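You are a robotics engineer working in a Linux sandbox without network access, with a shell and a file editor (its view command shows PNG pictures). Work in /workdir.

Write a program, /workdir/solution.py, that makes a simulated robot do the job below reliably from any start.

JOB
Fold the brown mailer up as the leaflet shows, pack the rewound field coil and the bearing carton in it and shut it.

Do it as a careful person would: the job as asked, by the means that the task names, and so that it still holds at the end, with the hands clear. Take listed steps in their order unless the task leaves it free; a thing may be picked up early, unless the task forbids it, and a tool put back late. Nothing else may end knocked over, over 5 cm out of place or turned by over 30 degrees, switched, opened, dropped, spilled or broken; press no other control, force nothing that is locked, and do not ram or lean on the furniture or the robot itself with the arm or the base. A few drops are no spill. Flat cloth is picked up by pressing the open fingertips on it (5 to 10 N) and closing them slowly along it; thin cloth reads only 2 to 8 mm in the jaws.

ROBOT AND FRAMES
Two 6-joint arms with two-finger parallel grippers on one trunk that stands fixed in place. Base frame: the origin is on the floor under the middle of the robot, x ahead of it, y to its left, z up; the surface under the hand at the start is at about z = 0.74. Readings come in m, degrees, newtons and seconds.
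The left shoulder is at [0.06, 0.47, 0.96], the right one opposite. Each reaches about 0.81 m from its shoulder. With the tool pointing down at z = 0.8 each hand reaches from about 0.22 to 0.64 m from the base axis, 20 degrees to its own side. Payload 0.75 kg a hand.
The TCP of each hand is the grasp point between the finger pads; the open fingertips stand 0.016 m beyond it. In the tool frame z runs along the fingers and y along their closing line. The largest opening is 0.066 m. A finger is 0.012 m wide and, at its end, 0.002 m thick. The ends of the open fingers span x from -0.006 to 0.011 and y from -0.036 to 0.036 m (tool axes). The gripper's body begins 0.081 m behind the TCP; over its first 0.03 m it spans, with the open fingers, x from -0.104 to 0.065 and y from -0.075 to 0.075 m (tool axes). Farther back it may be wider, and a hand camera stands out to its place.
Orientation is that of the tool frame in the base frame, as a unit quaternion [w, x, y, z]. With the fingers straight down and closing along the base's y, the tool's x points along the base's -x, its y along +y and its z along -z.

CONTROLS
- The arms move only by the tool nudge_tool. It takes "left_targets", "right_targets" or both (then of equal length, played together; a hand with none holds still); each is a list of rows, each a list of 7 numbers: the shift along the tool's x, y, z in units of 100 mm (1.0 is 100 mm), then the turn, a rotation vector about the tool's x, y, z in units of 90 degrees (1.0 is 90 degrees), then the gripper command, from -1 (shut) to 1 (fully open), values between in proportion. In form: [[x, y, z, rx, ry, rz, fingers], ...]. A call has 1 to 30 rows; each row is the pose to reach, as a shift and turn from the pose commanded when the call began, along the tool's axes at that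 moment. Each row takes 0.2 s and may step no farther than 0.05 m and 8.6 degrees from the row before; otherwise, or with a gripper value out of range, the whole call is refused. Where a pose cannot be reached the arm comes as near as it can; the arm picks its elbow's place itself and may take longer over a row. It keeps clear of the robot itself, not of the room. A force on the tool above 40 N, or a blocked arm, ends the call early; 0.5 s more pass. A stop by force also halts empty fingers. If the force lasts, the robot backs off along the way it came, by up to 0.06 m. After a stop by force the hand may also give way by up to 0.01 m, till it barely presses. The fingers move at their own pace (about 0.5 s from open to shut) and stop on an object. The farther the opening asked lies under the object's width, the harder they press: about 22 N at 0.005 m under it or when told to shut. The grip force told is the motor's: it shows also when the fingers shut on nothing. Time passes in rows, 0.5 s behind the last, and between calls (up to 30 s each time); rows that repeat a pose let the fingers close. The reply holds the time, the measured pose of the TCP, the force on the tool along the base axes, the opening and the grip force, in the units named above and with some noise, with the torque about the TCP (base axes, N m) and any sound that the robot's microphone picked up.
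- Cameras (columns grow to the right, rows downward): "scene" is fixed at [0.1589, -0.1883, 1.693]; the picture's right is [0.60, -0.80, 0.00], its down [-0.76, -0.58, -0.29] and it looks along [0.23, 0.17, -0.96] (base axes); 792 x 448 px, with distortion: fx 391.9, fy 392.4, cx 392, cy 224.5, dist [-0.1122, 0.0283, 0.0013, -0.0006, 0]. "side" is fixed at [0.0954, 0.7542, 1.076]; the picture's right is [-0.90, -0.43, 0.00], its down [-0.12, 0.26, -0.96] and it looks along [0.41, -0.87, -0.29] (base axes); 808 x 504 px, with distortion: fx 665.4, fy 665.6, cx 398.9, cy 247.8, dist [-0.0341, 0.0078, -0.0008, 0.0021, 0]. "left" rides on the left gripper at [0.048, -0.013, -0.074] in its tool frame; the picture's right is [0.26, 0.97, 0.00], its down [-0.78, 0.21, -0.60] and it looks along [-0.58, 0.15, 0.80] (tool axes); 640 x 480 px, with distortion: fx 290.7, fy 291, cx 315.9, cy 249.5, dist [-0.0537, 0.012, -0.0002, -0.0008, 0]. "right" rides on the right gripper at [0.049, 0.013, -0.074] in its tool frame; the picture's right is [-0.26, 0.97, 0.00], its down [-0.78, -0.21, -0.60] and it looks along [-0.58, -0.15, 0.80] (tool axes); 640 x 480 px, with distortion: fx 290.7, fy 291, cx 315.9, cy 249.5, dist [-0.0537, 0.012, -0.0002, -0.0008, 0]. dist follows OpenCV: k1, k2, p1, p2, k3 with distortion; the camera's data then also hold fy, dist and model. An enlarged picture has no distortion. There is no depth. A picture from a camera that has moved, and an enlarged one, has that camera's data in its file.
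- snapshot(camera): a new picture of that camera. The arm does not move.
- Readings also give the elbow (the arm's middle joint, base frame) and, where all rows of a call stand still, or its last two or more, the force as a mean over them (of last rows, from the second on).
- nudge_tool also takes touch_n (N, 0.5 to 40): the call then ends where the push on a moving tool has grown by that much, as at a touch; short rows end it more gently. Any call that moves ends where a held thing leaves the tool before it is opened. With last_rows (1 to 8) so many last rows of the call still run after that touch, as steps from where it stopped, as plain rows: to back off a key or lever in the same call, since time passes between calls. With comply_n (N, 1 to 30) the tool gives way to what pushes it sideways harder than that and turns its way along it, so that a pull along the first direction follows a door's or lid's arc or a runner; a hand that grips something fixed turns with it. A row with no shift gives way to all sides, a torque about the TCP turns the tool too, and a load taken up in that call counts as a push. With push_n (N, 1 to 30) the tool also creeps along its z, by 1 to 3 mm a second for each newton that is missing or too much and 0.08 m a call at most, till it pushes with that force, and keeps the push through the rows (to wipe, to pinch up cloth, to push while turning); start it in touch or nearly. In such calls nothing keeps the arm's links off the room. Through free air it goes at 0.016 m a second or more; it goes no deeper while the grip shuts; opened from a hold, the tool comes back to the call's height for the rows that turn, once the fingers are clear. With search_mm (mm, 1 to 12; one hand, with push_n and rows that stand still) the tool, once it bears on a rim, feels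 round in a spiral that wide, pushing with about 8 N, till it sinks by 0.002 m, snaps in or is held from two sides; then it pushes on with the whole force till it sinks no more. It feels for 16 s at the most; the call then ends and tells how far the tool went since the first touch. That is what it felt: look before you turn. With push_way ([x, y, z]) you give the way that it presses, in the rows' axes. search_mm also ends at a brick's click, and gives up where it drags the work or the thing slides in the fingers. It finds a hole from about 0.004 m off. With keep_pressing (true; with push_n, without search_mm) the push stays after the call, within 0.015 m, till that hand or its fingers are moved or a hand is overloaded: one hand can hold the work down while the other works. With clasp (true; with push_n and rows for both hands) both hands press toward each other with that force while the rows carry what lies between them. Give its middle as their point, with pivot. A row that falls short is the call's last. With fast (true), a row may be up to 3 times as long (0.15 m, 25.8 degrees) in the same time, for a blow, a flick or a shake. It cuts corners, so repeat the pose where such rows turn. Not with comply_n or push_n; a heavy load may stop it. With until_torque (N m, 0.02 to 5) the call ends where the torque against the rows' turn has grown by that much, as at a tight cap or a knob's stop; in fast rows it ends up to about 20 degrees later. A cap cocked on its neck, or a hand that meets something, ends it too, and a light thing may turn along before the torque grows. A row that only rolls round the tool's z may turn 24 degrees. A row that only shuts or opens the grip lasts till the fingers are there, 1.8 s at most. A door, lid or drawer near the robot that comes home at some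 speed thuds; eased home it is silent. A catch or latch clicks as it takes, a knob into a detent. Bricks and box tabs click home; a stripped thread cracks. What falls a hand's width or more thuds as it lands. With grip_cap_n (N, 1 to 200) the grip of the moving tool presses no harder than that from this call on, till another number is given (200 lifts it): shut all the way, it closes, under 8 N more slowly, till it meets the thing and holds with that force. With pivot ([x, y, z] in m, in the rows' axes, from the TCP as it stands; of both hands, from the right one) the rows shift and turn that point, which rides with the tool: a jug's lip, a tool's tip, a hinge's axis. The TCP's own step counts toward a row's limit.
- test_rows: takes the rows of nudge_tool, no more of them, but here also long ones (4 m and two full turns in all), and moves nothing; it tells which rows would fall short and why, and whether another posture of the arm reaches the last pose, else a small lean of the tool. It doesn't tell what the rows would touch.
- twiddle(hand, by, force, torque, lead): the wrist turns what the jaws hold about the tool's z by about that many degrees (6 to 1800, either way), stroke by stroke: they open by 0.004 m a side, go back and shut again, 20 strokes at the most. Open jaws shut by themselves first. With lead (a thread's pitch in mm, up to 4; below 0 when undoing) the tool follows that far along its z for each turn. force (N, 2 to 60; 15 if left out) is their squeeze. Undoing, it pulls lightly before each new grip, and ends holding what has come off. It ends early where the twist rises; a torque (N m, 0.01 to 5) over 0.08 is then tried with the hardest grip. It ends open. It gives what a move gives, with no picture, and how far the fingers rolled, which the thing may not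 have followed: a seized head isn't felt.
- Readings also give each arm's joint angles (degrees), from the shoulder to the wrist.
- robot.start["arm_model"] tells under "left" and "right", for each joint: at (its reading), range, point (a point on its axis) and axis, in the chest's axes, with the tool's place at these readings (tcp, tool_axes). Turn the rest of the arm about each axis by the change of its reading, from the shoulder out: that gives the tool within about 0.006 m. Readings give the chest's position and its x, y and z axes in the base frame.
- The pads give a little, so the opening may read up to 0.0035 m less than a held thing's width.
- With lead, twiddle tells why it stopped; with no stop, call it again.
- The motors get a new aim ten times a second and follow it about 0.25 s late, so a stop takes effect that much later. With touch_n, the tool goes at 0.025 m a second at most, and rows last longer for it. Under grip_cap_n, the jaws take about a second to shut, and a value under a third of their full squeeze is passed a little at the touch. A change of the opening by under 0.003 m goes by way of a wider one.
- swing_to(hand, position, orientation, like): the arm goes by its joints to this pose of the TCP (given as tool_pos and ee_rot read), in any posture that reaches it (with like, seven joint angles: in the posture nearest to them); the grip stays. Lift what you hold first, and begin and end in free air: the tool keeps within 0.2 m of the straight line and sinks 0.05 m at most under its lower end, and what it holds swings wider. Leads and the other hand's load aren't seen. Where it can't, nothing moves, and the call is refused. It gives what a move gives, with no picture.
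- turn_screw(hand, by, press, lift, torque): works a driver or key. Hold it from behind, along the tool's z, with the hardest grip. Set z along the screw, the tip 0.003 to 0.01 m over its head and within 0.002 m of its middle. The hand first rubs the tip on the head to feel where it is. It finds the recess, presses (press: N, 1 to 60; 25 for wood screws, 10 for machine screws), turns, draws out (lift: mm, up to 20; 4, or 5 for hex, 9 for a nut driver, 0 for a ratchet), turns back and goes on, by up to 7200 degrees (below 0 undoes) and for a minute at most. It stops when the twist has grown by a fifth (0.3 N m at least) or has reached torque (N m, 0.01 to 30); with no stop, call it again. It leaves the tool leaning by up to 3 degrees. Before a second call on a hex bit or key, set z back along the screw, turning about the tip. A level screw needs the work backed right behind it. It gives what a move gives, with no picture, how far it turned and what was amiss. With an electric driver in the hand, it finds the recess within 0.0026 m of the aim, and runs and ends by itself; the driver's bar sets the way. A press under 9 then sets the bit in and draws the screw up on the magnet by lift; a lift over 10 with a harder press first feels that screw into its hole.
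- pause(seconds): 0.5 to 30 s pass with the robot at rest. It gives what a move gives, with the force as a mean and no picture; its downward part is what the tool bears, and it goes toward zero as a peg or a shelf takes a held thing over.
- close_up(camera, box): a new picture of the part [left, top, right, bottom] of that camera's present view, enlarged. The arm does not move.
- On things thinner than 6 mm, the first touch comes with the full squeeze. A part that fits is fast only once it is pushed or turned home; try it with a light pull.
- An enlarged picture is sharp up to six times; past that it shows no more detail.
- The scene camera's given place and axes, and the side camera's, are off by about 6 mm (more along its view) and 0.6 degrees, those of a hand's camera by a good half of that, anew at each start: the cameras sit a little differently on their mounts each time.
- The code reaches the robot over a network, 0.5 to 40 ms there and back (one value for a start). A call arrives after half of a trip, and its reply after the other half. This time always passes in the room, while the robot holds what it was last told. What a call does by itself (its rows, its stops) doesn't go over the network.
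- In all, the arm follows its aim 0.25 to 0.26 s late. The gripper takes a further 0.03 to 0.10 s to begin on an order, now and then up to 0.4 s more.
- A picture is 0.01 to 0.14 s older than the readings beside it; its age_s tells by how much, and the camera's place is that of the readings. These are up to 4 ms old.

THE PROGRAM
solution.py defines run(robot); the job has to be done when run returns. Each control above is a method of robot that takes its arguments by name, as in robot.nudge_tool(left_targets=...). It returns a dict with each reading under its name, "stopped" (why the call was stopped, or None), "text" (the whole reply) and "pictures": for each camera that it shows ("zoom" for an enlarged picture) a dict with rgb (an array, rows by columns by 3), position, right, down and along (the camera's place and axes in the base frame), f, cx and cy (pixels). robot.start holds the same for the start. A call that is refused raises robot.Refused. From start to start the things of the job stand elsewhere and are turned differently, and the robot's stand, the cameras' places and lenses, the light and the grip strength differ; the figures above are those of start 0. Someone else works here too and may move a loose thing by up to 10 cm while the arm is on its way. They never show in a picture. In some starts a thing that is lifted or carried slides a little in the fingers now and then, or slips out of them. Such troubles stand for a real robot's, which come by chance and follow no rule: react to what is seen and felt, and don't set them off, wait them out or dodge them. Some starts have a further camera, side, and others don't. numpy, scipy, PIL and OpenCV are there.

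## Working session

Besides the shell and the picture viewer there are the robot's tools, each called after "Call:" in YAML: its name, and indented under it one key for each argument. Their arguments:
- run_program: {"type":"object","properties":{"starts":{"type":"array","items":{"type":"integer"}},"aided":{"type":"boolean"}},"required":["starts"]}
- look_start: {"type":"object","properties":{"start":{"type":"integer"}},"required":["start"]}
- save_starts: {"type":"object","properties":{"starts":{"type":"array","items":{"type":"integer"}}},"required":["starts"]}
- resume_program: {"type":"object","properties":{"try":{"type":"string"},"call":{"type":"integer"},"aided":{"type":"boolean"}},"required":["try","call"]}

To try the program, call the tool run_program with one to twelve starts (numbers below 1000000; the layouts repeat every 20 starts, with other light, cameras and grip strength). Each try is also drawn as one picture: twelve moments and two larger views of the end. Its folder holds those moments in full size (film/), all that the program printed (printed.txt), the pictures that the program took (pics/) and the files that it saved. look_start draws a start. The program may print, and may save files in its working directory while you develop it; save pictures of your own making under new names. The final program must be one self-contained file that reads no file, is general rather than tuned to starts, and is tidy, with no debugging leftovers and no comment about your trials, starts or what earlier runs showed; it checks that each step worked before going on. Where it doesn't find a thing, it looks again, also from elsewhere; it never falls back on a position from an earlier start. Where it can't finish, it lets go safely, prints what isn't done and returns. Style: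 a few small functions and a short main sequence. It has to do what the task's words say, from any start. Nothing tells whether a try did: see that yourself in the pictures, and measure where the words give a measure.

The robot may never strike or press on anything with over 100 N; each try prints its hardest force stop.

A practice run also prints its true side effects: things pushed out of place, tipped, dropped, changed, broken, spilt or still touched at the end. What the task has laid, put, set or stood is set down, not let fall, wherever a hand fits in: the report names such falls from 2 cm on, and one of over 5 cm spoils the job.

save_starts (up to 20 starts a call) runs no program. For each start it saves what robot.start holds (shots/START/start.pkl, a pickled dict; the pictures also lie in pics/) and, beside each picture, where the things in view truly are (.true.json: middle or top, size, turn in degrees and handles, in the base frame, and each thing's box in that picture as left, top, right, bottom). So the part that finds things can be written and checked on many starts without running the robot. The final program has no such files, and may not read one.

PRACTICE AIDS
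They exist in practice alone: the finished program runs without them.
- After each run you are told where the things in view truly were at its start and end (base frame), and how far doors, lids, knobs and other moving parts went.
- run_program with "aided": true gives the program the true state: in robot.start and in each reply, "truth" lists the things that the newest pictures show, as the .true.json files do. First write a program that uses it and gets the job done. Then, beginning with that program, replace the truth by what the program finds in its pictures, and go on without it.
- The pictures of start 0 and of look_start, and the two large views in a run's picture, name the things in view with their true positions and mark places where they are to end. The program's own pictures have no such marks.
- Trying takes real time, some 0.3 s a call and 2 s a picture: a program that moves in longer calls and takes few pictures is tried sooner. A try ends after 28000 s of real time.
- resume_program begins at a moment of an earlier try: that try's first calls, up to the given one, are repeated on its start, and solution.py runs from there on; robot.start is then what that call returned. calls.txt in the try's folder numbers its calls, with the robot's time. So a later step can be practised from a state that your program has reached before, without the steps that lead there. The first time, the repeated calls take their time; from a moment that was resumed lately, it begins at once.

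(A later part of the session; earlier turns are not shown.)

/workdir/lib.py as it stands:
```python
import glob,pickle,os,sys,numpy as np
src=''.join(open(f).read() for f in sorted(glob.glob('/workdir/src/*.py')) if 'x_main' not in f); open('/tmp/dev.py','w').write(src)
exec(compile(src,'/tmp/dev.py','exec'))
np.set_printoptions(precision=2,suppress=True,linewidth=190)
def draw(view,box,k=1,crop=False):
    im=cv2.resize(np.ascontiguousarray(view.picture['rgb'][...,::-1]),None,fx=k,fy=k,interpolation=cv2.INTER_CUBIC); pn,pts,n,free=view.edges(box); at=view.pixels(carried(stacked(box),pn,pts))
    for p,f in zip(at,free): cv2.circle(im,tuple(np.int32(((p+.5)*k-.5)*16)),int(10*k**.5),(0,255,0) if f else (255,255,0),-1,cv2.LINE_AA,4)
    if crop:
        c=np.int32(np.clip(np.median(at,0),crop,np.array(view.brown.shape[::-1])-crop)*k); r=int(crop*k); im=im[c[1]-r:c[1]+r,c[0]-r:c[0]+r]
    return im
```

```bash
cd /workdir && cat src/b_box.py src/c_see.py
```

```text
# ---------------------------------------------------------------- the mailer

CARD = 3
EAR = [(59.6, 90), (118, 90), (116, 116.7), (101, 142), (63.5, 142), (59.6, 139)]
WING = [(123, 82), (222.5, 82), (203.5, 136), (169, 136), (153, 125), (138, 112), (128.5, 99.5), (124.5, 90)]
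TUCK = [(228.6, 77.5), (266, 77.5), (274, 76), (280.4, 71.5), (284.9, 65), (286.5, 57)]
INNER = [(54, 163.1), (51, 224.2), (40, 224.2), (39, 226.5), (19, 226.5), (18, 224.2)]
NOTCH = [(-119.5, 11), (-114, 9.6), (-108.6, 0), (-114, -9.6), (-119.5, -11)]


def band(u0, u1, v0, v1):
    return [(u0, v0), (u1, v0), (u1, v1), (u0, v1)]


def die_cut():
    """Each panel's parent, a point on its crease, the crease's axis and its outline on the flat blank."""
    panels = {"floor": (None, (0, 0), X, band(-56.5, 56.5, -93.3, 93.3)),
              "front": ("floor", (-56.5, 0), Y, band(-119.5, -56.5, -90, 90) + NOTCH),
              "back": ("floor", (56.5, 0), -Y, band(56.5, 119.5, -90, 90)),
              "lid": ("back", (119.5, 0), -Y, band(119.5, 228.6, -82, 82)),
              "tuck": ("lid", (228.6, 0), -Y, [(u, -v) for u, v in TUCK] + TUCK[::-1])}
    for name, s in ("left ", 1), ("right ", -1):
        for part, parent, v, outline in (
                ("front ear", "front", 90, [(-u, v) for u, v in EAR[::-1]]), ("back ear", "back", 90, EAR),
                ("wing", "lid", 82, WING), ("outer", "floor", 93.3, band(-58, 58, 93.3, 156.3)),
                ("top", name + "outer", 156.3, band(-54, 54, 156.3, 163.1)),
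                ("inner", name + "top", 163.1, INNER + [(-u, v) for u, v in INNER[::-1]])):
            panels[name + part] = parent, (0, s * v), s * X, [(a, s * b) for a, b in outline[::s]]
    return panels


PANELS = die_cut()


def unfold(folds, R=np.eye(3), p=np.zeros(3)):
    """For each panel, the turn and shift that carry it from the flat blank to its place."""
    frames = {None: (R, p)}
    for name, (parent, point, axis, _) in PANELS.items():
        R, p = frames[parent]
        folded = R @ about(axis, folds[name])
        frames[name] = folded, p + (R - folded) @ np.r_[point, CARD / 2]
    return frames


class Mailer:
    """Where the mailer lies and how far each crease is folded (degrees)."""

    def __init__(self, origin, heading):
        self.origin, self.heading, self.folds = np.array(origin, float), heading, dict.fromkeys(PANELS, 0.)

    def frames(self):
        return unfold(self.folds, about(Z, self.heading), self.origin)

    def fold(self, arm, part):
        return self.folds[part if part in PANELS else f"{arm.name} {part}"]

    def local(self, arm, shift):
        """A shift in the base frame, as it is given for the left side."""
        return about(Z, -self.heading) @ shift * [1, arm.side, 1]

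    def spot(self, arm, point, folds):
        """Where a point of the flat blank comes under these folds, and which way the card faces there.

        The point lies on the last panel named, and is given for the left side."""
        names = [part if part in PANELS else "left " + part for part in folds]
        present = {name: self.folds[name.replace("left", arm.name)] for name in PANELS}
        R, p = unfold(present | dict(zip(names, folds.values())))[names[-1]]
        return R @ point + p, R[:, 2]

    def tipped(self, pose, point, axis, angle):
        """Where a hand that holds the mailer goes when the mailer is turned about a line."""
        M = about(Z, self.heading)
        centre, R = self.origin + M @ point, about(M @ axis / np.linalg.norm(axis), angle)
        return pose._replace(place=centre + R @ (pose.place - centre), axes=R @ pose.axes)

    def pose(self, arm, place, roll, lean=0, pitch=0, grip=0, finger=0, force=(0, 0, 0), skew=0, yaw=0):
        """The pose that puts a fingertip at a place given for the left side.

        The hand, pointing down, has its camera at the bearing `roll` from u; then it leans
        toward its own side and pitches toward the robot. finger: 1 or -1 along the left
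        tool's y, or 0 for midway between both.
        """
        s, M = arm.side, about(Z, self.heading)
        R = M @ about(Z, s * yaw) @ about(Y, -pitch) @ about(X, -s * lean) @ about(Z, s * roll) @ np.diag([1, -1, -1]) @ about(Y, skew)
        tip, force = R @ (TIP + Y * s * finger * grip / 2), M @ np.multiply(force, [1, s, 1])
        return Pose(self.origin + M @ np.multiply(place, [1, s, 1]) - tip, R, grip, np.r_[force, np.cross(tip, force)])


# ---------------------------------------------------------------- seeing

NAMES = list(PANELS)


def chart():
    """A map of the flat blank that holds each panel's number plus one, 1 mm a pixel."""
    labels = np.zeros((601, 601), "u1")
    for k, (*_, outline) in enumerate(PANELS.values()):
        cv2.fillPoly(labels, [np.int32(16 * (np.array(outline)[:, ::-1] + 300))], k + 1, shift=4)
    return labels


CHART = chart()


def panel_at(points):
    u, v = np.clip(np.rint(points[..., :2] + 300), 0, 600).astype(int).T
    return CHART[u, v].astype(int) - 1


def rims():
    """Points along all outlines: their panel, place and outward direction, and the crease that they lie on (0: none)."""
    found = []
    for k, (parent, *_, outline) in enumerate(PANELS.values()):
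        corners = np.c_[outline, np.full(len(outline), CARD / 2)]
        for a, b in zip(corners, np.roll(corners, -1, 0)):
            length = np.linalg.norm(b - a)
            out = np.cross(b - a, Z) / length
            for along in np.linspace(0, 1, int(length / 4) + 2)[1:-1]:
                point = a + (b - a) * along
                beyond = panel_at(point + 1.2 * out)
                hinged = beyond >= 0 and (NAMES[beyond] == parent or PANELS[NAMES[beyond]][0] == NAMES[k])
                found.append((k, point, out, max(k, beyond) if hinged else 0))
    return map(np.array, zip(*found))


RIM_PANEL, RIM, RIM_OUT, RIM_CREASE = rims()


def unit(vectors):
    return vectors / np.linalg.norm(vectors, axis=-1, keepdims=True)


def stacked(box):
    return [np.array(part) for part in zip(*list(box.frames().values())[1:])]


def carried(frames, panels, points):
    return np.einsum("nij,nj->ni", frames[0][panels], points) + frames[1][panels]


def first_hit(frames, eye, points, own):
    """How far along the way from the eye to each point another panel than its own is met (1: at the point)."""
    nearest = np.full(len(points), np.inf)
    for k, (R, p) in enumerate(zip(*frames)):
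        start, way = (eye - p) @ R, (points - eye) @ R
        share = (CARD * (start[2] > CARD / 2) - start[2]) / (way[:, 2] + 1e-9)
        met = (panel_at(start + share[:, None] * way) == k) & (share > 0) & (own != k)
        nearest[met] = np.minimum(nearest, share)[met]
    return nearest


def lens(arm):
    """A hand camera's place and axes in the tool's frame."""
    return np.array([48.5, -12.9 * arm.side, -73.5]), about(Z, 90 - 14.85 * arm.side) @ about(X, -36.6)


class View:
    """A picture, and where its camera was."""

    def __init__(self, picture, arm=None):
        rgb = cv2.GaussianBlur(picture["rgb"].astype("f4"), (0, 0), .6)
        total = rgb.sum(2) + 30
        self.picture, self.light, self.brown = picture, np.log(total), (rgb[..., 0] - rgb[..., 1]) / total
        robot = (total < .5 * np.percentile(total, 75)) & (self.brown < .05)
        self.clear = 1 - cv2.dilate(cv2.morphologyEx(robot.astype("f4"), cv2.MORPH_OPEN, np.ones((5, 5))), np.ones((7, 7)))
        u, _, v = np.linalg.svd(np.c_[picture["right"], picture["down"], picture["along"]])
        self.arm, self.place, self.axes = arm, 1000 * np.array(picture["position"]), u @ v
        if arm:
            tool = self.axes @ lens(arm)[1].T
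            self.q = inverse(arm.side, self.place - tool @ lens(arm)[0], tool, arm.q)
            self.place, self.axes = self.camera()

    def camera(self):
        """Where a hand's camera truly was, as far as the arm's errors are known."""
        (p, R), (place, axes), errors = self.arm.tool(self.q), lens(self.arm), self.arm.errors
        return p + R @ (place + errors[11:14]), R @ turn(errors[14:]) @ axes

    def pixels(self, points):
        c, seen = self.picture, (points - self.place) @ self.axes
        x, y = np.moveaxis(seen[..., :2] / np.maximum(seen[..., 2:], 1), -1, 0)
        k1, k2, p1, p2, k3 = c.get("dist", np.zeros(5))
        r = np.minimum(x * x + y * y, 3)
        gain = 1 + k1 * r + k2 * r ** 2 + k3 * r ** 3
        return np.stack([(x * gain + 2 * p1 * x * y + p2 * (r + 2 * x * x)) * c["f"] + c["cx"],
                         (y * gain + 2 * p2 * x * y + p1 * (r + 2 * y * y)) * c.get("fy", c["f"]) + c["cy"]], -1)

    def edges(self, box):
        """The rim points in sight: their panels, places on the blank, outward directions in the picture,
        and whether they stand against the background."""
        frames, folds = stacked(box), np.array([box.folds[name] for name in NAMES])
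        R, middle = frames[0][RIM_PANEL], carried(frames, RIM_PANEL, RIM)
        ray, out = middle - self.place, np.einsum("nij,nj->ni", R, RIM_OUT)
        across = unit(np.cross(ray, np.cross(R[:, :, 2], out)))
        across *= np.sign((across * out).sum(1))[:, None]
        outermost = CARD / 2 * np.sign((across * R[:, :, 2]).sum(1))[:, None]
        points, far = middle + outermost * R[:, :, 2], np.linalg.norm(ray, axis=1)
        keep = (first_hit(frames, self.place, points, RIM_PANEL) > 1 - 2.5 / far) & ((RIM_CREASE == 0) | (abs(folds[RIM_CREASE]) > 25))
        at = self.pixels(points)
        tangent = unit(self.pixels(points + np.cross(R[:, :, 2], out)) - at + 1e-9)
        normal = tangent[:, ::-1] * [1, -1]
        normal *= np.sign((normal * (self.pixels(points + across) - at)).sum(1))[:, None]
        free = np.isinf(first_hit(frames, self.place, points + across * far[:, None] / 100, RIM_PANEL))
        return RIM_PANEL[keep], (RIM + outermost * Z)[keep], normal[keep], free[keep]

    def steps(self, at, normal, free, offsets, width):
        """How much the picture looks like the card's edge (0 to 1) at these offsets from each point."""
        inner, outer = (at[:, None] + normal[:, None] * (offsets + side * width)[:, None] for side in (-1, 1))
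        browner = (sample(self.brown, inner) - sample(self.brown, outer)) / .03
        lighter = (sample(self.light, inner) - sample(self.light, outer)) / .3
        step = np.where(free[:, None], browner, np.maximum(abs(browner), abs(lighter)) * INSIDE)
        return np.clip(step, 0, 1) ** 2 * sample(self.clear, inner) * sample(self.clear, outer)

    def match(self, box):
        """The share of the box's outline in sight that the picture bears out."""
        panels, points, normal, free = self.edges(box)
        at = self.pixels(carried(stacked(box), panels, points))
        return self.steps(at, normal, free, np.zeros(1), 1.5)[free].sum() / (sample(self.clear, at)[free].sum() + 10)
INSIDE=0


def sample(image, at):
    return map_coordinates(image, [at[..., 1], at[..., 0]], order=1)


def align(views, box, place, spread, reaches):
    """Fit the card's edges to the pictures, searching ever fewer pixels round them.

    place(x) sets the box or the cameras; spread is the doubt in x beforehand. Returns x and its information."""
    x, prior = np.zeros(len(spread)), np.diag(1 / np.square(spread))
    for reach in reaches:
        place(x)
        seen, offsets = [view.edges(box) for view in views], np.linspace(-2.5, 2.5, 41) * reach

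        def pixels(x):
            place(x)
            frames = stacked(box)
            return [view.pixels(carried(frames, panels, points)) for view, (panels, points, *_) in zip(views, seen)]
        at, normals = pixels(x), np.vstack([edges[2] for edges in seen])
        J = np.array([((np.vstack(pixels(x + dx / 100)) - np.vstack(at)) * normals).sum(1) for dx in np.diag(spread)]).T * 100 / spread
        steps = np.vstack([view.steps(p, *edges[2:], offsets, max(reach / 4, 1)) for view, p, edges in zip(views, at, seen)])
        change = np.zeros_like(x)
        for _ in range(8):
            belief = steps * np.exp(-((offsets - (J @ change)[:, None]) / reach) ** 2 / 2)
            weight = belief.sum(1) / (belief.sum(1) + 1) / max(reach / 2, 1) ** 2
            information = J.T * weight @ J + prior
            change = np.linalg.solve(information, J.T @ (weight * (belief @ offsets) / (belief.sum(1) + 1e-9)) - prior @ x)
        x = x + change
    place(x)
    return x, information


def search(views, box, span, turns):
    """Move the box to where its outline fits best, within a span (mm) and among these turns."""
    shifts = np.mgrid[-span:span + 1:8, -span:span + 1:8, :1].reshape(3, -1).T
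    start, scores = box.heading, np.zeros((len(turns), len(shifts)))
    for row, turned in zip(scores, turns):
        box.heading = start + turned
        for view in views:
            panels, points, normal, free = view.edges(box)
            use = np.flatnonzero(free)[::3]
            at = view.pixels(carried(stacked(box), panels[use], points[use]) + shifts[:, None]).reshape(-1, 2)
            steps = view.steps(at, np.tile(normal[use], (len(shifts), 1)), np.ones(len(at), bool), np.zeros(1), 7)
            row += steps.reshape(len(shifts), -1).sum(1)
    turned, shift = np.unravel_index(scores.argmax(), scores.shape)
    box.origin, box.heading = box.origin + shifts[shift], start + turns[turned]


def snapshot(rig, arm):
    return View(rig.robot.snapshot(camera=arm.name)["pictures"][arm.name], arm)


# Fingertip places and hand angles that show the flat blank from all sides, about the table's middle.
SURVEY = [(350, 250, 145, 90, 0, 0), (330, 120, 160, 180, 10, 0), (410, 120, 120, 30, 10, 30), (430, 140, 170, 0, 0, -20),
          (460, 140, 170, 300, 70, -15), (380, 210, 150, 270, 75, 45), (325, 120, 150, 210, 70, 15), (350, 250, 145, 90, 0, 0)]
ERRORS = np.r_[rad([2] * 6), [4] * 3, rad([.4] * 2), [4] * 3, rad([.4] * 3)]


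def from_blank(view, box):
    M = about(Z, -box.heading)
    place, axes = view.camera()
    return M @ (place - box.origin), M @ axes


def sighting(view, box):
    """Where the camera stood in the blank's frame, and the weight of that; None if the blank is not there."""
    blank, (place, axes) = Mailer(np.zeros(3), 0), from_blank(view, box)

    def move(x):
        view.place, view.axes = place + x[:3], turn(x[3:]) @ axes
    _, information = align([view], blank, move, np.r_[[10] * 3, rad([4] * 3)], [20, 20, 14, 10, 7, 5, 3, 2, 1.5, 1.5])
    if view.match(blank) > .45:
        doubt = 2 * np.linalg.inv(information) + np.diag(np.r_[[.2] * 3, rad([.05] * 3)] ** 2)
        return view, np.linalg.cholesky(np.linalg.inv(doubt)).T


def adjust(rig, box, sightings):
    """Fit the arms' errors and the blank's place to the sightings; returns how far each is then off."""
    def misses(x):
        rig.left.errors, rig.right.errors, box.origin, box.heading = x[:17], x[17:34], np.r_[x[34:36], TABLE], x[36]
        return np.r_[np.ravel([weight @ gap(from_blank(view, box), (view.place, view.axes)) for view, weight in sightings]),
                     x[:34] / np.tile(ERRORS, 2)]
    start = np.r_[rig.left.errors, rig.right.errors, box.origin[:2], box.heading]
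    best = least_squares(misses, start, x_scale=np.r_[ERRORS, ERRORS, 30, 30, 3], loss="soft_l1", f_scale=2, ftol=1e-4).x
    return np.linalg.norm(misses(best)[:-34].reshape(-1, 6), axis=1)


def calibrate(rig, box):
    """Find the flat blank, and learn from it how the arms and their cameras differ from their readings."""
    sightings, middle = [], Mailer((0, 20, TABLE), 0)
    for *place, roll, lean, pitch in SURVEY:
        rig.swing({arm: middle.pose(arm, place, roll, lean, pitch, OPEN) for arm in rig.arms}, rig.arms if lean > 35 else ())
        for arm in rig.arms:
            view, guess = snapshot(rig, arm), Mailer(box.origin, box.heading)
            if len(sightings) < 4:
                search([view], guess, *((48, np.arange(-8, 9, 4)) if sightings else (136, np.arange(-60, 61, 4))))
            found = sighting(view, guess)
            if found:
                sightings.append(found)
                box.origin, box.heading = guess.origin, guess.heading
                off = adjust(rig, box, sightings)
    return len(sightings) > 12 and np.sort(off)[12] < 6
```

```bash
cd /workdir && cat src/d_ops.py
```

```text
# ---------------------------------------------------------------- moves

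FRICTION = .5


def home(arm):
    """Beside the mailer, with the hand's camera looking at it."""
    return Pose(np.array([350, 20 + 250 * arm.side, 900.]), about(Z, 90 * arm.side) @ np.diag([1, -1, -1]), OPEN)


def retire(rig, *arms):
    rig.swing({arm: home(arm) for arm in arms})


def back_off(rig, arm, *shifts, grip=None):
    """Stop pressing and go through shifts given for the left side."""
    p, R, g, _ = arm.aim()
    rig.move(arm, *[Pose(p + np.multiply(shift, [1, arm.side, 1]), R, g if grip is None else grip)
                    for shift in ((0, 0, 0), *shifts)], grip_cap_n=200)


def moment(length, angle, rest=0):
    """The moment (N mm) with which a crease resists at an angle."""
    return .92 * length * np.clip((angle - rest) / (13 + .75 * max(rest, 0)), 0, 1)


def hold(rig, box, arm, place, roll, lean, pitch=0, force=(0, 0, -14), above=90, grip=0):
    """Press the card on the table with the closed fingertips."""
    def at(height, force=(0, 0, 0)):
        return box.pose(arm, (*place, CARD + 5 * sin(lean) + height), roll, lean, pitch, grip, force=force)
    rig.swing({arm: at(above)})
    rig.move(arm, at(7), free=True)
    rig.move(arm, at(2), at(0, (0, 0, -6)), rest=True)
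    rig.press(arm, at(0, force).load)


def drag(rig, box, origin, heading):
    """Slide the blank over the table under the fingertips of both hands."""
    arms, start, turned = (rig.left, rig.right), box.origin, box.heading

    def at(arm, height, press=0):
        return box.pose(arm, (20, 130, CARD + 1 + height), 90, 15, force=-press * Z)
    rig.swing({arm: at(arm, 60) for arm in arms})
    rig.play({arm: arm.line([at(arm, 8)], 30) for arm in arms}, free=True)
    rig.play({arm: arm.line([at(arm, 0, 7)], 4) for arm in arms}, rest=True)
    poses = {arm: [] for arm in arms}
    for t in np.linspace(0, 1, 2 + int(np.linalg.norm(origin - start) / 10 + abs(heading - turned) / 3))[1:]:
        box.origin, box.heading = start + (origin - start) * t, turned + (heading - turned) * t
        for arm in arms:
            poses[arm].append(at(arm, 0, 7))
    for _ in range(4):
        behind = {arm: (at(arm, 0).place - arm.actual().place) * [1, 1, 0] for arm in arms}
        if max(map(np.linalg.norm, behind.values())) < 3:
            break
        pull = {arm: FRICTION * 7 * way / max(np.linalg.norm(way), 3) + (0 if len(poses[arm]) > 1 else way / 4) for arm, way in behind.items()}
        rig.play({arm: arm.line([p._replace(load=p.load + np.r_[pull[arm], 0, 0, 0]) for p in poses[arm]], 30) for arm in arms})
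        poses = {arm: [at(arm, 0, 7)] for arm in arms}
    rig.play({arm: arm.line([at(arm, 0), at(arm, 3), at(arm, 60)], 30) for arm in arms})
    retire(rig, *arms)


def start_front(rig, box):
    """Tip up the flat front wall: one finger stands on its crease, the other bears on its notch.

    The outer finger closes while it hovers just over the table, and is then seated on the table
    to get hold of the whole edge.
    """
    arm = rig.left

    def at(tilt, press=0, height=0, grip=0):
        pose = box.pose(arm, (-48, 0, CARD + height), 90, 0, -tilt, grip or arm.opening, 1, -press * Z)
        couple = moment(180, tilt + 3) if tilt > 0 else -press * 30
        return pose._replace(grip=grip, load=pose.load + np.r_[0, 0, 0, about(Z, box.heading) @ Y * couple * (press > 0)])
    rig.swing({arm: at(-2.1, 0, 50, OPEN)})
    rig.reach(arm, at(-2.1, 0, 25, OPEN), at(-2.1, 0, 6, OPEN), step=12, within=1.4)
    rig.move(arm, at(-2.1, 10, 3, OPEN), at(-2.1, 10, 0, OPEN), rest=True)
    rig.jaws(arm, 0, grip_cap_n=4)
    rig.move(arm, at(-3.6, 20), rest=True)
    rig.move(arm, at(3, 20), grip_cap_n=12)
    if arm.opening > 45:
        rig.move(arm, *[at(tilt, 15) for tilt in np.linspace(9, 38, 6)])
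    if arm.opening > 42:
        loose = at(38, 0, 1, min(arm.opening + 7, OPEN))
        rig.move(arm, loose, loose, grip_cap_n=200)
    back_off(rig, arm, (0, 0, 8), (15, 0, 80))
    retire(rig, arm)


def fold_front(rig, box):
    """Push the front wall up and far over, so that it springs back to upright."""
    left, right, start = rig.left, rig.right, box.folds["front"]
    depth = min(63 * sin(start) - 3.5, 10)

    def at(angle, spring=0, away=(0, 0, 0)):
        along, out = np.array([-cos(angle), 0, sin(angle)]), np.array([-sin(angle), 0, -cos(angle)])
        tip = np.array([-56.5, 30, 1.5]) + 63 * along + 1.5 * out - depth * (Z if angle < 90 else along)
        slope = np.interp(angle, [10, 45, 90, 150], [25, 15, -20, -65])
        force = np.array([cos(slope), 0, sin(slope)]) * spring / np.interp(angle, [90, 100], [63, 63 - depth]) / sin(angle + slope)
        return box.pose(left, tip + away, 90, np.interp(angle, [30, 100], [10, 22]), 3, OPEN, -1, force)
    hold(rig, box, right, (32, 10), 270, 30, force=(-1, 0, -14))
    rig.swing({left: at(start, 0, (-7, 20, 60))})
    rig.reach(left, at(start, 0, (-7, 0, 15)), at(start, 0, (-7, 0, 0)), step=15, within=1.5)
    for part in np.array_split(np.linspace(start, 147, 28), 7):
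        rig.move(left, *[at(a, moment(180, a + 3, start)) for a in part])
    rig.wait(12)
    rig.move(left, *[at(a, moment(180, a, 88)) for a in np.linspace(140, 80, 8)], at(80, 0, (-6, 20, 40)))
    back_off(rig, right, (0, 30, 90))
    retire(rig, left, right)


def pinch_front(rig, box, arm, v, roll, lean):
    """Take the front wall by its top, coming from the robot's side; returns the hand's pose."""
    place, _ = box.spot(arm, (-106, v, 1.5), {"front": np.clip(box.folds["front"], 80, 100)})

    def at(*away):
        return box.pose(arm, place + away, roll, lean, 4, 50)
    rig.swing({arm: at(-30, 150 - v, 60)})
    rig.reach(arm, at(-30, 0, 30), at(-6, 0, 22), at(0, 0, 0), within=2.5)
    rig.jaws(arm, 0)
    if arm.opening < 1.5:
        raise Trouble("the fingers missed the front wall")
    return at(0, 0, 0)._replace(grip=0)


def let_go(rig, arm):
    back_off(rig, arm)
    rig.jaws(arm, 40)
    back_off(rig, arm, (0, 0, 22), (-30, 0, 30), (-30, 130, 60))


def behind_lid(box, arm, angle, radius, lean, skew, grip, spring=0, away=(0, 0, 0)):
    """The hand lies across the lid's edge, with one fingertip on its outer face."""
    along, out = np.array([cos(angle), 0, sin(angle)]), np.array([sin(angle), 0, -cos(angle)])
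    return box.pose(arm, [56.5, 70, 0] + radius * along + away, 180, lean, angle + 3, grip, 1, -out * spring / radius, skew)


def start_back(rig, box):
    """Get a finger under the lid, and push the back wall upright."""
    left, right = rig.left, rig.right

    def at(angle, rest=None, away=(0, 0, 0)):
        lean, skew, grip = (np.interp(angle, [5, 25, 45, 65], row) for row in ([60, 78, 88, 92], [0, 5, 10, 10], [OPEN, OPEN, 46, 46]))
        return behind_lid(box, right, angle, 90, lean, skew, grip, 0 if rest is None else moment(180, angle, rest), away)
    rig.swing({right: at(5, away=(0, 100, 80))}, [right])
    rig.move(right, at(5, away=(0, 80, 20)), free=True)
    held = pinch_front(rig, box, left, -50, 90, 12)
    rig.move(left, *[box.tipped(held, (51, 224, 0), (-232, 164, 0), a) for a in (6, 13)])
    rig.move(right, at(5, away=(0, 45, 8)), at(5), step=20)
    rig.move(left, *[box.tipped(held, (51, 224, 0), (-232, 164, 0), a) for a in (6, 2)])
    let_go(rig, left)
    hold(rig, box, left, (-18, -30), 0, 15, 12, above=95)
    rig.move(right, *[at(a, 0) for a in np.linspace(10, 104, 20)])
    rig.wait(5)
    rig.move(right, *[at(a, 55) for a in np.linspace(96, 50, 7)], at(50, away=(0, 100, 10)))
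    back_off(rig, left, (0, 10, 20), (-10, 110, 100))
    retire(rig, left, right)


def fold_back(rig, box):
    """Push the back wall far over, holding the mailer by its left side, clear of the lid's way."""
    left, right, start = rig.left, rig.right, box.folds["back"]

    def at(angle, rest=None, away=(0, 0, 0)):
        lean, skew = np.interp(angle, [55, 90, 148], [98, 104, 130]), np.interp(angle, [90, 135], [20, 0])
        return behind_lid(box, right, angle, np.interp(angle, [65, 130], [86, 68]), lean, skew, 46, 0 if rest is None else moment(180, angle, rest), away)
    hold(rig, box, left, (0, 180), 270, 20, grip=OPEN)
    rig.swing({right: at(start - 12, away=(0, 110, 50))}, [right])
    rig.move(right, at(start - 12, away=(0, 80, 10)), at(start - 10), free=True)
    for part in np.array_split(np.linspace(start, 148, 20), 4):
        rig.move(right, *[at(a, start) for a in part])
    rig.wait(12)
    rig.move(right, *[at(a, 88) for a in np.linspace(144, 78, 10)], at(78, away=(0, 100, 15)))
    back_off(rig, left, (0, 0, 90))
    retire(rig, left, right)


def fold_ears(rig, box, arm, holder):
    """Sweep one side's ears far inward, so that they spring back in line with the floor's edge."""
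    hold(rig, box, holder, (-15, 25), 0, 15, 12, above=95)
    for wall, way in ("back", 1), ("front", -1):
        start = box.fold(arm, wall + " ear")

        def at(angle, rest=None, away=(0, 0, 0), height=40):
            place, inward = box.spot(arm, (way * (56.5 + height), 131, -3), {wall: 88, wall + " ear": angle})
            force, swung = 0 if rest is None else moment(50, angle, rest) / 41, way * np.interp(angle, [0, 120], [0, 1])
            return box.pose(arm, place + away, 90 + 10 * swung, 45 + 5 * (abs(swung) + swung), force=force * inward, yaw=22 * swung)
        if start < 78:
            rig.swing({arm: at(start - 25, away=(0, 45, 80))}, [arm])
            rig.move(arm, at(start - 25, away=(0, 40, 30)), at(start - 25, away=(0, 20, 5)), at(start - 20), free=True)
            for part in np.array_split(np.linspace(start, 148, 20), 3):
                rig.move(arm, *[at(a, start, height=min(40, 52 - a / 6)) for a in part])
            rig.wait(10)
            rig.move(arm, *[at(a, 88, height=17 + a / 15) for a in np.linspace(140, 72, 7)], at(72, away=(0, 55, 25)))
    back_off(rig, holder, (0, 10, 20), (-10, 110, 100))
    retire(rig, arm, holder)


def square_back(rig, box):
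    """Push the back wall upright again, till its ears stand on the floor."""
    left, right, start = rig.left, rig.right, box.folds["back"]

    def at(angle, spring=0, away=(0, 0, 0)):
        return behind_lid(box, right, angle, 90, 88, 10, 46, spring, away)
    hold(rig, box, left, (-18, -30), 0, 15, 12, above=95)
    rig.swing({right: at(start - 10, away=(0, 110, 50))}, [right])
    rig.move(right, at(start - 10, away=(0, 80, 10)), at(start - 10), free=True)
    rig.move(right, at(85, 40), at(100, 80))
    rig.wait(3)
    rig.move(right, at(78), at(78, away=(0, 100, 15)))
    back_off(rig, left, (0, 10, 20), (-10, 110, 100))
    retire(rig, left, right)


def on_inner_wall(box, arm, outer, bend, off=0):
    """A spot on the inner wall's outer face, and the force that holds the creases there."""
    place, inward = box.spot(arm, (-12, 208, -off), {"outer": outer, "top": bend, "inner": bend})
    return place, inward * moment(108, bend) / 47


def bear_down(rig, arm, held):
    rig.move(arm, held, rest=True)
    rig.press(arm, np.r_[-12 * Z, 0, 0, 0])


def start_side(rig, box, arm, holder):
    """Tip the mailer, get a finger under one side, and curl that side up."""
    def at(outer, push=1, away=(0, 0, 0)):
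        place, force = on_inner_wall(box, arm, outer, np.interp(outer, [0, 45, 75, 90], [0, 12, 30, 42]))
        place = place + np.interp(outer, [24, 40], [1, 0]) * np.array([0, -4, -8]) + away
        return box.pose(arm, place, 0, np.interp(outer, [30, 80], [55, 42]), 3, np.interp(outer, [45, 85], [OPEN, 45]), -1, push * force)
    held = pinch_front(rig, box, holder, 50, 270, 25)
    rig.swing({arm: at(24, 0, (0, 75, 50))}, [arm])
    rig.move(arm, at(24, 0, (0, 75, 5)), free=True)
    tilted = box.tipped(held, (51, -224 * arm.side, 0), (arm.side, .6, 0), 12.5)
    rig.move(holder, tilted)
    rig.move(arm, at(24, 0), step=20)
    bear_down(rig, holder, held)
    for part in np.array_split(np.linspace(26, 96, 18), 3):
        rig.move(arm, *[at(a) for a in part])
    rig.move(arm, *[at(a, 0) for a in np.linspace(84, 42, 7)], at(42, 0, (0, 45, 20)), at(42, 0, (0, 60, 70)))


def fold_side(rig, box, arm, holder):
    """Roll the inner wall over the ears, and squeeze it against the outer wall till its tabs are home.

    The inner finger starts by the crease and slides toward the edge, which draws the outer wall
    upright; the outer finger then backs that wall."""
    def at(v, z, lean, grip, force=(0, 0)):
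        return box.pose(arm, (-12, v, z), 0, lean, 8, grip, 1, (0, *force))

    def rolling(angle):
        radius = np.interp(angle, [0, 70], [24, 46])
        v, z = 85.5 - radius * cos(angle), 67 - radius * sin(angle)
        grip = 95 - v + np.interp(angle, [0, 15, 70, 90], [4, 2, 1, -2])
        return at(v, z, np.interp(angle, [0, 45], [8, 0]), grip, (0, -2 * cos(angle)))
    rig.swing({arm: at(185, 135, 10, OPEN)})
    rig.move(arm, at(180, 68, 10, OPEN), free=True)
    rig.move(arm, at(140, 72, 10, OPEN, (-1, 0)), at(110, 80, 10, OPEN, (-1.5, 0)), at(75, 81, 10, OPEN, (-2, -1)),
             at(66, 74, 9, 50, (-2, -2)), step=12)
    for part in np.array_split(np.linspace(5, 78, 10), 3):
        rig.move(arm, *map(rolling, part))
    def astride(lean, grip, v=90, z=12, force=0):
        return box.pose(arm, (-12, v, z), 0, lean, 8, grip, force=(0, 0, force))
    rig.move(arm, astride(-5, 28, 83))
    rig.move(arm, astride(-3, 20, 85), astride(0, 10, 88), astride(4, 0), astride(6, 0))
    rig.jaws(arm, 0)
    rig.move(arm, astride(0, 0))
    rig.move(arm, astride(-5, 0))
    rig.move(arm, astride(-9, 0))
    rig.move(arm, astride(0, 0))
    back_off(rig, arm, grip=30)
    rig.jaws(arm, 30)
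    back_off(rig, arm, (0, 0, 80))
    rig.move(arm, at(88, 76, 0, 0), free=True)
    rig.move(arm, at(88, 67, 0, 0, (0, -5)))
    rig.move(arm, at(88, 66, 0, 0, (0, -12)))
    rig.move(arm, at(88, 65, 0, 0, (0, -18)))
    back_off(rig, arm, (0, 0, 40))
    let_go(rig, holder)
    retire(rig, arm, holder)
```

```bash
cd /workdir && cat src/e_close.py src/y_dev.py src/z_steps.py mk.py
```

```text
def grasps(arm, place, yaw, sides):
    """Poses that take a thing across its width, those first that keep the hand's body over the table's middle."""
    found = []
    for bearing in yaw + np.arange(0, 360, 360 / sides):
        R = about(Z, bearing) @ about(Y, -12) @ np.diag([1, -1, -1])
        pose = Pose(place + 5 * Z - R @ TIP, R, OPEN)
        body = pose.place + np.array([(-104, 0, -130), (65, 0, -60), (0, 76, -80), (0, -76, -80)]) @ R.T
        q = inverse(arm.side, *pose[:2], np.eye(6)[4] * 999)
        if abs(q[5]) < rad(165):
            found.append((max(abs(body[:, 0] - 420).max(), 150), bearing, pose))
    return [pose for *_, pose in sorted(found)]


def raised(pose, height):
    return pose._replace(place=pose.place + height * Z)


def pack(rig, box, place, yaw, sides, v):
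    """Carry a thing from the table into the mailer."""
    arm = rig.right
    there = grasps(arm, place, yaw, sides)[0]
    rig.swing({arm: raised(there, 110)})
    rig.reach(arm, raised(there, 50), raised(there, 22), within=1.5)
    rig.move(arm, there, step=12)
    rig.jaws(arm, 0)
    rig.move(arm, raised(there, 100)._replace(grip=0), step=25)

    def at(height, aside=0, grip=0):
        return box.pose(arm, (8, v + aside, CARD + 5 + height), 0, 0, 12, grip)
    rig.swing({arm: at(100, 190 - v)})
    rig.reach(arm, at(90), within=1.5)
    rig.move(arm, at(10), at(-1), step=15)
    loose = arm.opening + 8
    rig.jaws(arm, loose)
    rig.move(arm, at(30, grip=loose), at(110, grip=loose), at(130, 120, loose), step=30)
    retire(rig, arm)


def hold_front(rig, box, arm):
    """Pin the mailer down by its front wall, with the hand's body clear of the tuck and the wing."""
    v, lean = (18, 12) if box.fold(arm, "wing") > 30 else (56, 25)
    bear_down(rig, arm, pinch_front(rig, box, arm, v, 270, lean))


def crease_tuck(rig, box, arm, holder):
    """Take the tuck by its edge and bend it, only so far that it will still press on the front wall."""
    def at(tuck, grip=0, away=(0, 0, 0)):
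        place, _ = box.spot(arm, (260, 66, 1.5), {"tuck": tuck})
        return box.pose(arm, place + away, 180, 90, box.folds["back"] + box.folds["lid"] + tuck, grip, skew=20)
    start = box.folds["tuck"]
    hold_front(rig, box, holder)
    rig.swing({arm: at(start, 50, (0, 110, 0))}, [arm])
    rig.reach(arm, at(start, 50, (0, 40, 0)), at(start, 50), within=2.5)
    rig.jaws(arm, 0)
    rig.move(arm, *map(at, np.linspace(start, 118, 9)), *map(at, np.linspace(104, 60, 4)))
    rig.jaws(arm, 40)
    rig.move(arm, at(60, 40, (0, 110, 0)))
    let_go(rig, holder)
    retire(rig, arm, holder)


def fold_wing(rig, box, arm, holder):
    """Sweep a wing round with one finger and squeeze it on the lid, so that it springs back to square."""
    start = box.fold(arm, "wing")

    def at(wing, push=1, away=(0, 0, 0), slack=0):
        yielded = np.interp(wing - start, [0, 15, 45, 100], [0, 1, 1, .2])
        folds = {"back": box.folds["back"] + 3 * yielded, "lid": box.folds["lid"] + 9 * yielded}
        edge, inward = box.spot(arm, (181, 136, 0), folds | {"wing": wing})
        _, face = box.spot(arm, (181, 136, 0), folds | {"wing": max(wing, 45)})
        grip = min(80 * cos(wing / 2) + np.interp(wing, [90, 115], [14, 5]) + slack, OPEN)
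        force = push * inward * moment(100, wing, start) / 40 * np.interp(wing, [95, 115], [1, 0])
        return box.pose(arm, edge - 14 * np.cross(face, Z) - slack * X / 2 + away, 90, 75, sum(folds.values()) - 90, grip, -1,
                        force, yaw=np.interp(wing, [40, 105, 180], [20, -35, 0]))
    hold_front(rig, box, holder)
    rig.swing({arm: at(start, 0, (20, 70, 20), 10)}, [arm])
    rig.move(arm, at(start, 0, (18, 30, 0), 10), at(start, 0, (12, 0, 0), 10), free=True)
    for part in np.array_split(np.linspace(start, 170, 20), 7):
        rig.move(arm, *map(at, part))
    rig.move(arm, *[at(170, 0, slack=-12)] * 2)
    if arm is rig.right:  # folded farther, this wing leaves room for a finger behind the tuck
        rig.wait(15)
    rig.move(arm, *[at(a, 0, slack=10) for a in np.linspace(160, 90, 7)], at(90, 0, (0, 70, 20), 10))
    let_go(rig, holder)
    retire(rig, arm, holder)


def shut_lid(rig, box):
    """One hand takes the tuck by its edge and leads it in behind the front wall; the other presses the lid home."""
    left, right, (back, lid0, tuck0) = rig.left, rig.right, (box.folds[part] for part in ("back", "lid", "tuck"))

    def folds(lid):
        return {"back": min(back + (lid - lid0) / 2, 90), "lid": lid}

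    def on_tuck(lid, tuck, grip=0, aside=0, force=(0, 0, 0)):
        place, _ = box.spot(right, (269, 67 + aside, 1.5), folds(lid) | {"tuck": tuck})
        return box.pose(right, place, 180, 90, sum(folds(lid).values()) + tuck, grip, force=force, skew=-22)

    def on_lid(lid, press=2, away=(0, 0, 0)):
        place, inward = box.spot(left, (178, 0, 0), folds(lid))
        return box.pose(left, place + away, 90, 12, force=press * (inward - Z) / 2)

    def both(*stages):
        rig.steer({right: [on_tuck(lid, tuck, force=np.array([1.8, 0, .8]) * (tuck - 65) / 50) for lid, tuck in stages],
                   left: [on_lid(lid + (tuck - 65) / 20, 1 + (tuck - 65) / 16) for lid, tuck in stages]}, step=20)
    rig.swing({right: on_tuck(lid0, tuck0, 36, 120)}, [right])
    rig.reach(right, on_tuck(lid0, tuck0, 36, 45), on_tuck(lid0, tuck0, 36), within=2)
    rig.jaws(right, 0)
    rig.move(right, *[on_tuck(lid, tuck0, force=(-.5, 0, -2.5)) for lid in (lid0 + 6, 15, 25)], step=8)
    rig.steer({right: [on_tuck(lid, tuck0 + 8, force=(0, 0, -1.5)) for lid in (34, 42, 50)]})
    box.origin[:2] += (right.actual().place - right.aim().place)[:2]
    rig.swing({left: on_lid(50, 0, (10, 80, 70))})
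    rig.reach(left, on_lid(50, 0, (8, 0, 35)), on_lid(50, 0, (4, 0, 7)), within=2)
    rig.move(left, on_lid(50), step=4)
    both(*[(50, tuck) for tuck in (73, 80, 87, 94)])
    both((50, 100), (51, 106), (52, 112))
    both((56, 112), (60, 112), (63, 110))
    rig.move(right, on_tuck(63, 102))
    rig.jaws(right, 8)
    rig.steer({left: [on_lid(66)]})
    rig.move(right, on_tuck(63, 102, 8, 30), raised(on_tuck(63, 102, 8, 120), 40))
    rig.steer({left: [on_lid(75, 3), on_lid(83, 3)]}, step=4)
    rig.move(left, on_lid(92, 8), step=4)
    rig.wait(15)
    back_off(rig, left, (0, 0, 8))
    back_off(rig, left, (0, 0, 80))
    retire(rig, left, right)
    rig.wait(20)


import pickle, base64, zlib, traceback
LONG={'front':'front wall','back':'back wall','lid':'lid','tuck':'tuck flap','wing':'lid wing','outer':'outer wall','top':'wall top','inner':'inner wall'}
def longname(n):
    if n=='floor': return 'brown mailer'
    w=n.split(' ',1); return 'brown mailer '+(LONG[n] if len(w)==1 else w[0]+' '+LONG.get(w[1],w[1]))
SHORT={n:''.join(w[0] for w in n.split()) if ' ' in n else n[0].upper() for n in PANELS}
class Spy:
    def __init__(s,robot,n=0): s.r=robot; s.n=n; s.start=robot.start; s.Refused=robot.Refused; s.truth={}; s.now={}; s.log=[]; s.note(robot.start); s.rig=None; s.box=None
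    def note(s,r):
        s.t=r['t']
        if r.get('truth'): s.now={t['name']:t for t in r['truth']}; s.truth.update(s.now)
    def __getattr__(s,k):
        def call(**kw):
            r=getattr(s.r,k)(**kw); s.n+=1; s.note(r) if 't' in r else None
            s.log.append((s.n,k,kw,{a:b for a,b in r.items() if a!='pictures'}))
            for a in r.get('text','').split('\n'):
                if any(w in a for w in('sound','hear','click','thud','microph')): print('SOUND',s.n,a)
            if r.get('stopped') or any('reach' in a for a in r): print('STOP',s.n,r.get('stopped'),[a for a in r if 'reach' in a])
            if VERBOSE and k in('nudge_tool','pause'):
                out=''
                for arm in (s.rig.left,s.rig.right):
                    if arm.name+'_targets' in kw:
                        arm.read(r); p,R=arm.actual()[:2]; M=about(Z,s.box.heading); tip=M.T@(p+R@TIP-s.box.origin); e=M.T@(p-arm.aim()[0])
                        out+=f" {arm.name[0].upper()}{len(kw[arm.name+'_targets'])} tip({tip[0]:.0f},{tip[1]:.0f},{tip[2]:.1f}) e({e[0]:.1f},{e[1]:.1f},{e[2]:.1f}) op{arm.opening:.1f}"
                st=s.state()
                print(f"{s.n} t{s.t:.0f}{out} | {st if st!=getattr(s,'_',None) else ''}" if False else f"{s.n} t{s.t:.0f}{out} | {s.diff()}")
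            return r
        return call
    def items(s):
        d={SHORT[n]:round(s.now[longname(n)]['now']) for n in PANELS if n!='floor' and longname(n) in s.now}
        m=s.now.get('brown mailer')
        if m: d['at']=f"({m['centre'][0]*1000:.0f},{m['centre'][1]*1000:.0f},{m['centre'][2]*1000-741:.0f},h{(m['yaw']+270)%360-180:.0f},t{m['tilt']:.0f})"
        return d
    def state(s): return ' '.join(f'{k}={v}' for k,v in s.items().items() if v!=0)
    def diff(s):
        d=s.items(); old=s.__dict__.setdefault('old',{}); out=' '.join(f'{k}={v}' for k,v in d.items() if old.get(k,0)!=v); old.update(d); return out
def true_look(rig,box,picture=True):
    spy=rig.robot; seen=dict(spy.now)
    if picture and not hasattr(type(spy.r),'shot'):
        for c in ('right','scene'): spy.snapshot(camera=c); seen.update(spy.now)
    spy.now=seen
    for n in PANELS:
        if n!='floor' and longname(n) in spy.truth and (longname(n) in seen or n.split()[-1] in('lid','tuck','wing')): box.folds[n]=float(spy.truth[longname(n)]['now'])
    m=spy.truth['brown mailer']; free=[n for n in ('front','back','left outer','right outer') if longname(n) not in seen]
    x0=np.r_[np.array(m['centre'][:2])*1000,(m['yaw']+270)%360-180,[box.folds[n] for n in free]]
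    mid={n:np.r_[(np.min(P[3],0)+np.max(P[3],0))/2,1.5] for n,P in PANELS.items()}
    def res(x):
        box.origin,box.heading=np.r_[x[:2],740],x[2]; box.folds.update(zip(free,x[3:])); F=box.frames()
        return np.concatenate([(F[n][0]@mid[n]+F[n][1]-1000*np.array(seen[longname(n)]['centre']))*(1 if n.split()[-1] in('floor','front','back','outer','top','inner') else .4) for n in PANELS if longname(n) in seen]+[(x-x0)*([.3,.3,1]+[.01]*len(free))])
    res(least_squares(res,x0,loss='soft_l1').x)
    for n in free: box.folds[n]=(box.folds[n]+180)%360-180
    if free and picture and VERBOSE and not hasattr(type(spy.r),'shot'): print('inferred',{n:round(box.folds[n]) for n in free})
def dump(rig,box,name):
    state=dict(n=rig.robot.n,box=box.__dict__,left=rig.left.__dict__,right=rig.right.__dict__,truth=rig.robot.truth,now=rig.robot.now,rig={k:v for k,v in rig.__dict__.items() if k not in('robot','reply','left','right')})
    return pickle.dumps(state)
def revive(robot,blob):
    spy=Spy(robot); rig=Rig(spy); box=Mailer((0,0,740),0); spy.rig,spy.box=rig,box
    if blob:
        st=pickle.loads(blob); spy.n=st['n']; spy.truth=st['truth']; spy.now=st['now']; box.__dict__.update(st['box']); rig.left.__dict__.update(st['left']); rig.right.__dict__.update(st['right']); rig.__dict__.update(st['rig'])
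    return rig,box
VERBOSE=1; OPT={}

SIDE={}
def zoom(rig,box,cam,P,r):
    if hasattr(type(rig.robot.r),'shot'): return
    if cam not in SIDE: SIDE[cam]=rig.robot.snapshot(camera=cam)['pictures'][cam]
    c=SIDE[cam]; X=box.origin+about(Z,box.heading)@np.array(P,float)-1000*np.array(c['position']); z=X@c['along']; x=X@c['right']/z*c['f']+c['cx']; y=X@c['down']/z*c['f']+c['cy']; k=r*c['f']/z
    H,W=c['rgb'].shape[:2]; rig.robot.close_up(camera=cam,box=[int(max(0,x-k*W/H)),int(max(0,y-k)),int(min(W,x+k*W/H)),int(min(H,y+k))])
def warm(rig,box):
    if not hasattr(type(rig.robot.r),'shot'): rig.left.offset=rad([-1.6,0.51,-0.66,3.6,-0.21,1.78]); rig.right.offset=rad([-0.11,-0.13,0.37,0.46,-0.49,-2.74])
    if box.folds['back']==0 and hasattr(type(rig.robot.r),'shot'): rig.swing({rig.left:rig.left.aim()._replace(place=np.array([300,270,1040.]))})
    retire(rig,rig.left,rig.right)
    for d in ([60,-60,-50],[-30,-30,30],[0,0,0]): rig.swing({a:home(a)._replace(place=home(a).place+np.multiply(d,[1,a.side,1])) for a in (rig.left,rig.right)})
look=true_look
def s_drag(rig,box): look(rig,box); drag(rig,box,np.array([337,45,740.]),0)
def step(f,*a): return lambda rig,box:(look(rig,box),f(rig,box,*a))
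def until(f,done,*a,n=4):
    def go(rig,box):
        for _ in range(n):
            look(rig,box)
            if done(box): return
            f(rig,box,*a)
        raise Trouble('not done')
    return go
STEPS=[('warm',warm),('drag',s_drag),('drag2',s_drag),('front',until(start_front,lambda b:b.folds['front']>6)),('front2',until(fold_front,lambda b:b.folds['front']>70,n=2)),('back',until(start_back,lambda b:b.folds['back']>40,n=2)),('back2',until(fold_back,lambda b:b.folds['back']>84,n=3))]

def sided(f,side): return lambda rig,box:(look(rig,box),f(rig,box,*(rig.left,rig.right)[::side]))
STEPS+=[('earsL',sided(fold_ears,1)),('earsR',sided(fold_ears,-1)),('square',step(square_back)),('curlL',sided(start_side,1)),('sideL',sided(fold_side,1)),('curlR',sided(start_side,-1)),('sideR',sided(fold_side,-1))]
def s_pack(name,sides,v):
    def go(rig,box):
        look(rig,box); t=rig.robot.truth[name]; pack(rig,box,np.r_[np.array(t['centre'][:2])*1000,740],t['yaw'],sides,v); look(rig,box)
        for n in ('rewound field coil','bearing carton'): t=rig.robot.truth[n]; print(n,np.round(about(Z,-box.heading)@(np.array(t['centre'])*1000-box.origin)),t['yaw'])
    return go
STEPS+=[('coil',s_pack('rewound field coil',2,-28)),('carton',s_pack('bearing carton',4,28)),('crease',sided(crease_tuck,-1)),('wingL',sided(fold_wing,1)),('wingR',sided(fold_wing,-1)),('lid',step(shut_lid))]

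SURVEY=[(320,130,180,180,10,0),(420,140,130,0,10,-15),(400,150,120,45,0,30),(400,230,120,45,75,0),(440,170,140,315,65,0),(340,230,150,180,75,30)]
def s_survey(rig,box):
    arms=rig.left,rig.right; ref=Mailer((0,20,740),0); out=[]
    def snap(*cams):
        for c in cams:
            r=rig.robot.snapshot(camera=c); out.append((c,r))
    retire(rig,*arms); snap('left','right','scene')
    for c in SURVEY:
        rig.swing({a:ref.pose(a,c[:3],*c[3:],OPEN) for a in arms},arms if c[4]>35 else ()); snap('left','right')
    retire(rig,*arms); snap('left','right')
    pickle.dump((rig.robot.start,out),open('survey.pkl','wb'))
STEPS.insert(0,('survey',s_survey))
"""python3 mk.py first last [try]: dev build; with try, embed that try's checkpoint before `first`"""
import sys,glob,pickle,base64,zlib,os
src=''.join(open(f).read() for f in sorted(glob.glob('/workdir/src/*.py')) if 'x_main' not in f)
G={}; exec(src,G); names=[n for n,_ in G['STEPS']]; a,b=names.index(sys.argv[1]),names.index(sys.argv[2]); blob=None
if len(sys.argv)>3:
    d=glob.glob(f'/workdir/runs/{sys.argv[3]}*')[0]; blob=open(f'{d}/ck_{(sys.argv+[names[a-1]])[4]}.pkl','rb').read(); print('resume',os.path.basename(d),'call',pickle.loads(blob)['n'])
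src+=f'''
BLOB={base64.b64encode(zlib.compress(blob)) if blob else None!r}
def run(robot):
    rig,box=revive(robot,BLOB and zlib.decompress(base64.b64decode(BLOB))); rig.robot.diff()
    try:
        for n,f in STEPS[{a}:{b+1}]:
            f(rig,box); print('==',n,rig.robot.n,rig.robot.state()); open(f'ck_{{n}}.pkl','wb').write(dump(rig,box,n))
    except Exception: print(traceback.format_exc(limit=-3))
    pickle.dump(rig.robot.log,open('log.pkl','wb'))
    print('\\n'*PAD)
PAD=0
'''
open('/workdir/solution.py','w').write(src)
```

```bash
cd /workdir && cat tmp/t6.py; ls runs | tail -12; ls runs/048_start0 runs/048_start0/*/ | head -50; ls shots | head -30
```

```text
import sys; sys.path.insert(0,'.')
from lib import *; import lib,time
class Play:
    def __init__(s,d):
        s.start,out=pickle.load(open(d+'/survey.pkl','rb')); s.Refused=Exception; s.q=[]; k=0
        for n,call,kw,r in pickle.load(open(d+'/log.pkl','rb')):
            if call=='nudge_tool': last=r
            else:
                if out[k][0]!='scene': s.q.append((last,out[k][1]))
                k+=1
    def snapshot(s,camera): return s.q.pop(0)[1]
for d in sorted(glob.glob('runs/048*'))[int(sys.argv[1])::2]:
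    r=Play(d); rig=Rig(r); rig.swing=lambda *a:rig.take(r.q[0][0]); box=Mailer((340,40,740),0); t=time.time(); rec=[]
    def spy(*a,f=adjust): o=f(*a); rec.append((o,np.r_[box.origin[:2],box.heading])); return o
    lib.adjust=spy; ok=calibrate(rig,box); m=[t for t in r.start['truth'] if t['name']=='brown mailer'][0]; T=np.r_[np.array(m['centre'][:2])*1000,(m['yaw']+270)%360-180]
    print(d[-7:],ok,f'{time.time()-t:.0f}s',rec[0][1]-T,rec[-1][1]-T,rec[-1][0].round(1))
044_start0
045_start0
046_start0
047_start0
048_start0
048_start13
048_start15
048_start19
048_start3
048_start4
048_start5
048_start8
runs/048_start0:
calls.txt
ck_survey.pkl
film
film.png
log.pkl
pics
printed.txt
solution.py
survey.pkl

runs/048_start0/film/:
00_0s.png
01_4s.png
02_4s.png
03_13s.png
04_13s.png
05_21s.png
06_21s.png
07_31s.png
08_31s.png
09_38s.png
10_38s.png
11_38s.png

runs/048_start0/pics/:
000_left.json
000_left.png
000_right.json
000_right.png
000_scene.json
000_scene.png
000_side.json
000_side.png
002_left.json
002_left.png
003_right.json
003_right.png
004_scene.json
004_scene.png
006_left.json
006_left.png
007_right.json
007_right.png
010_left.json
010_left.png
011_right.json
011_right.png
013_left.json
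013_left.png
0
1
10
11
12
13
14
15
16
17
18
19
2
3
4
5
6
7
8
9
```

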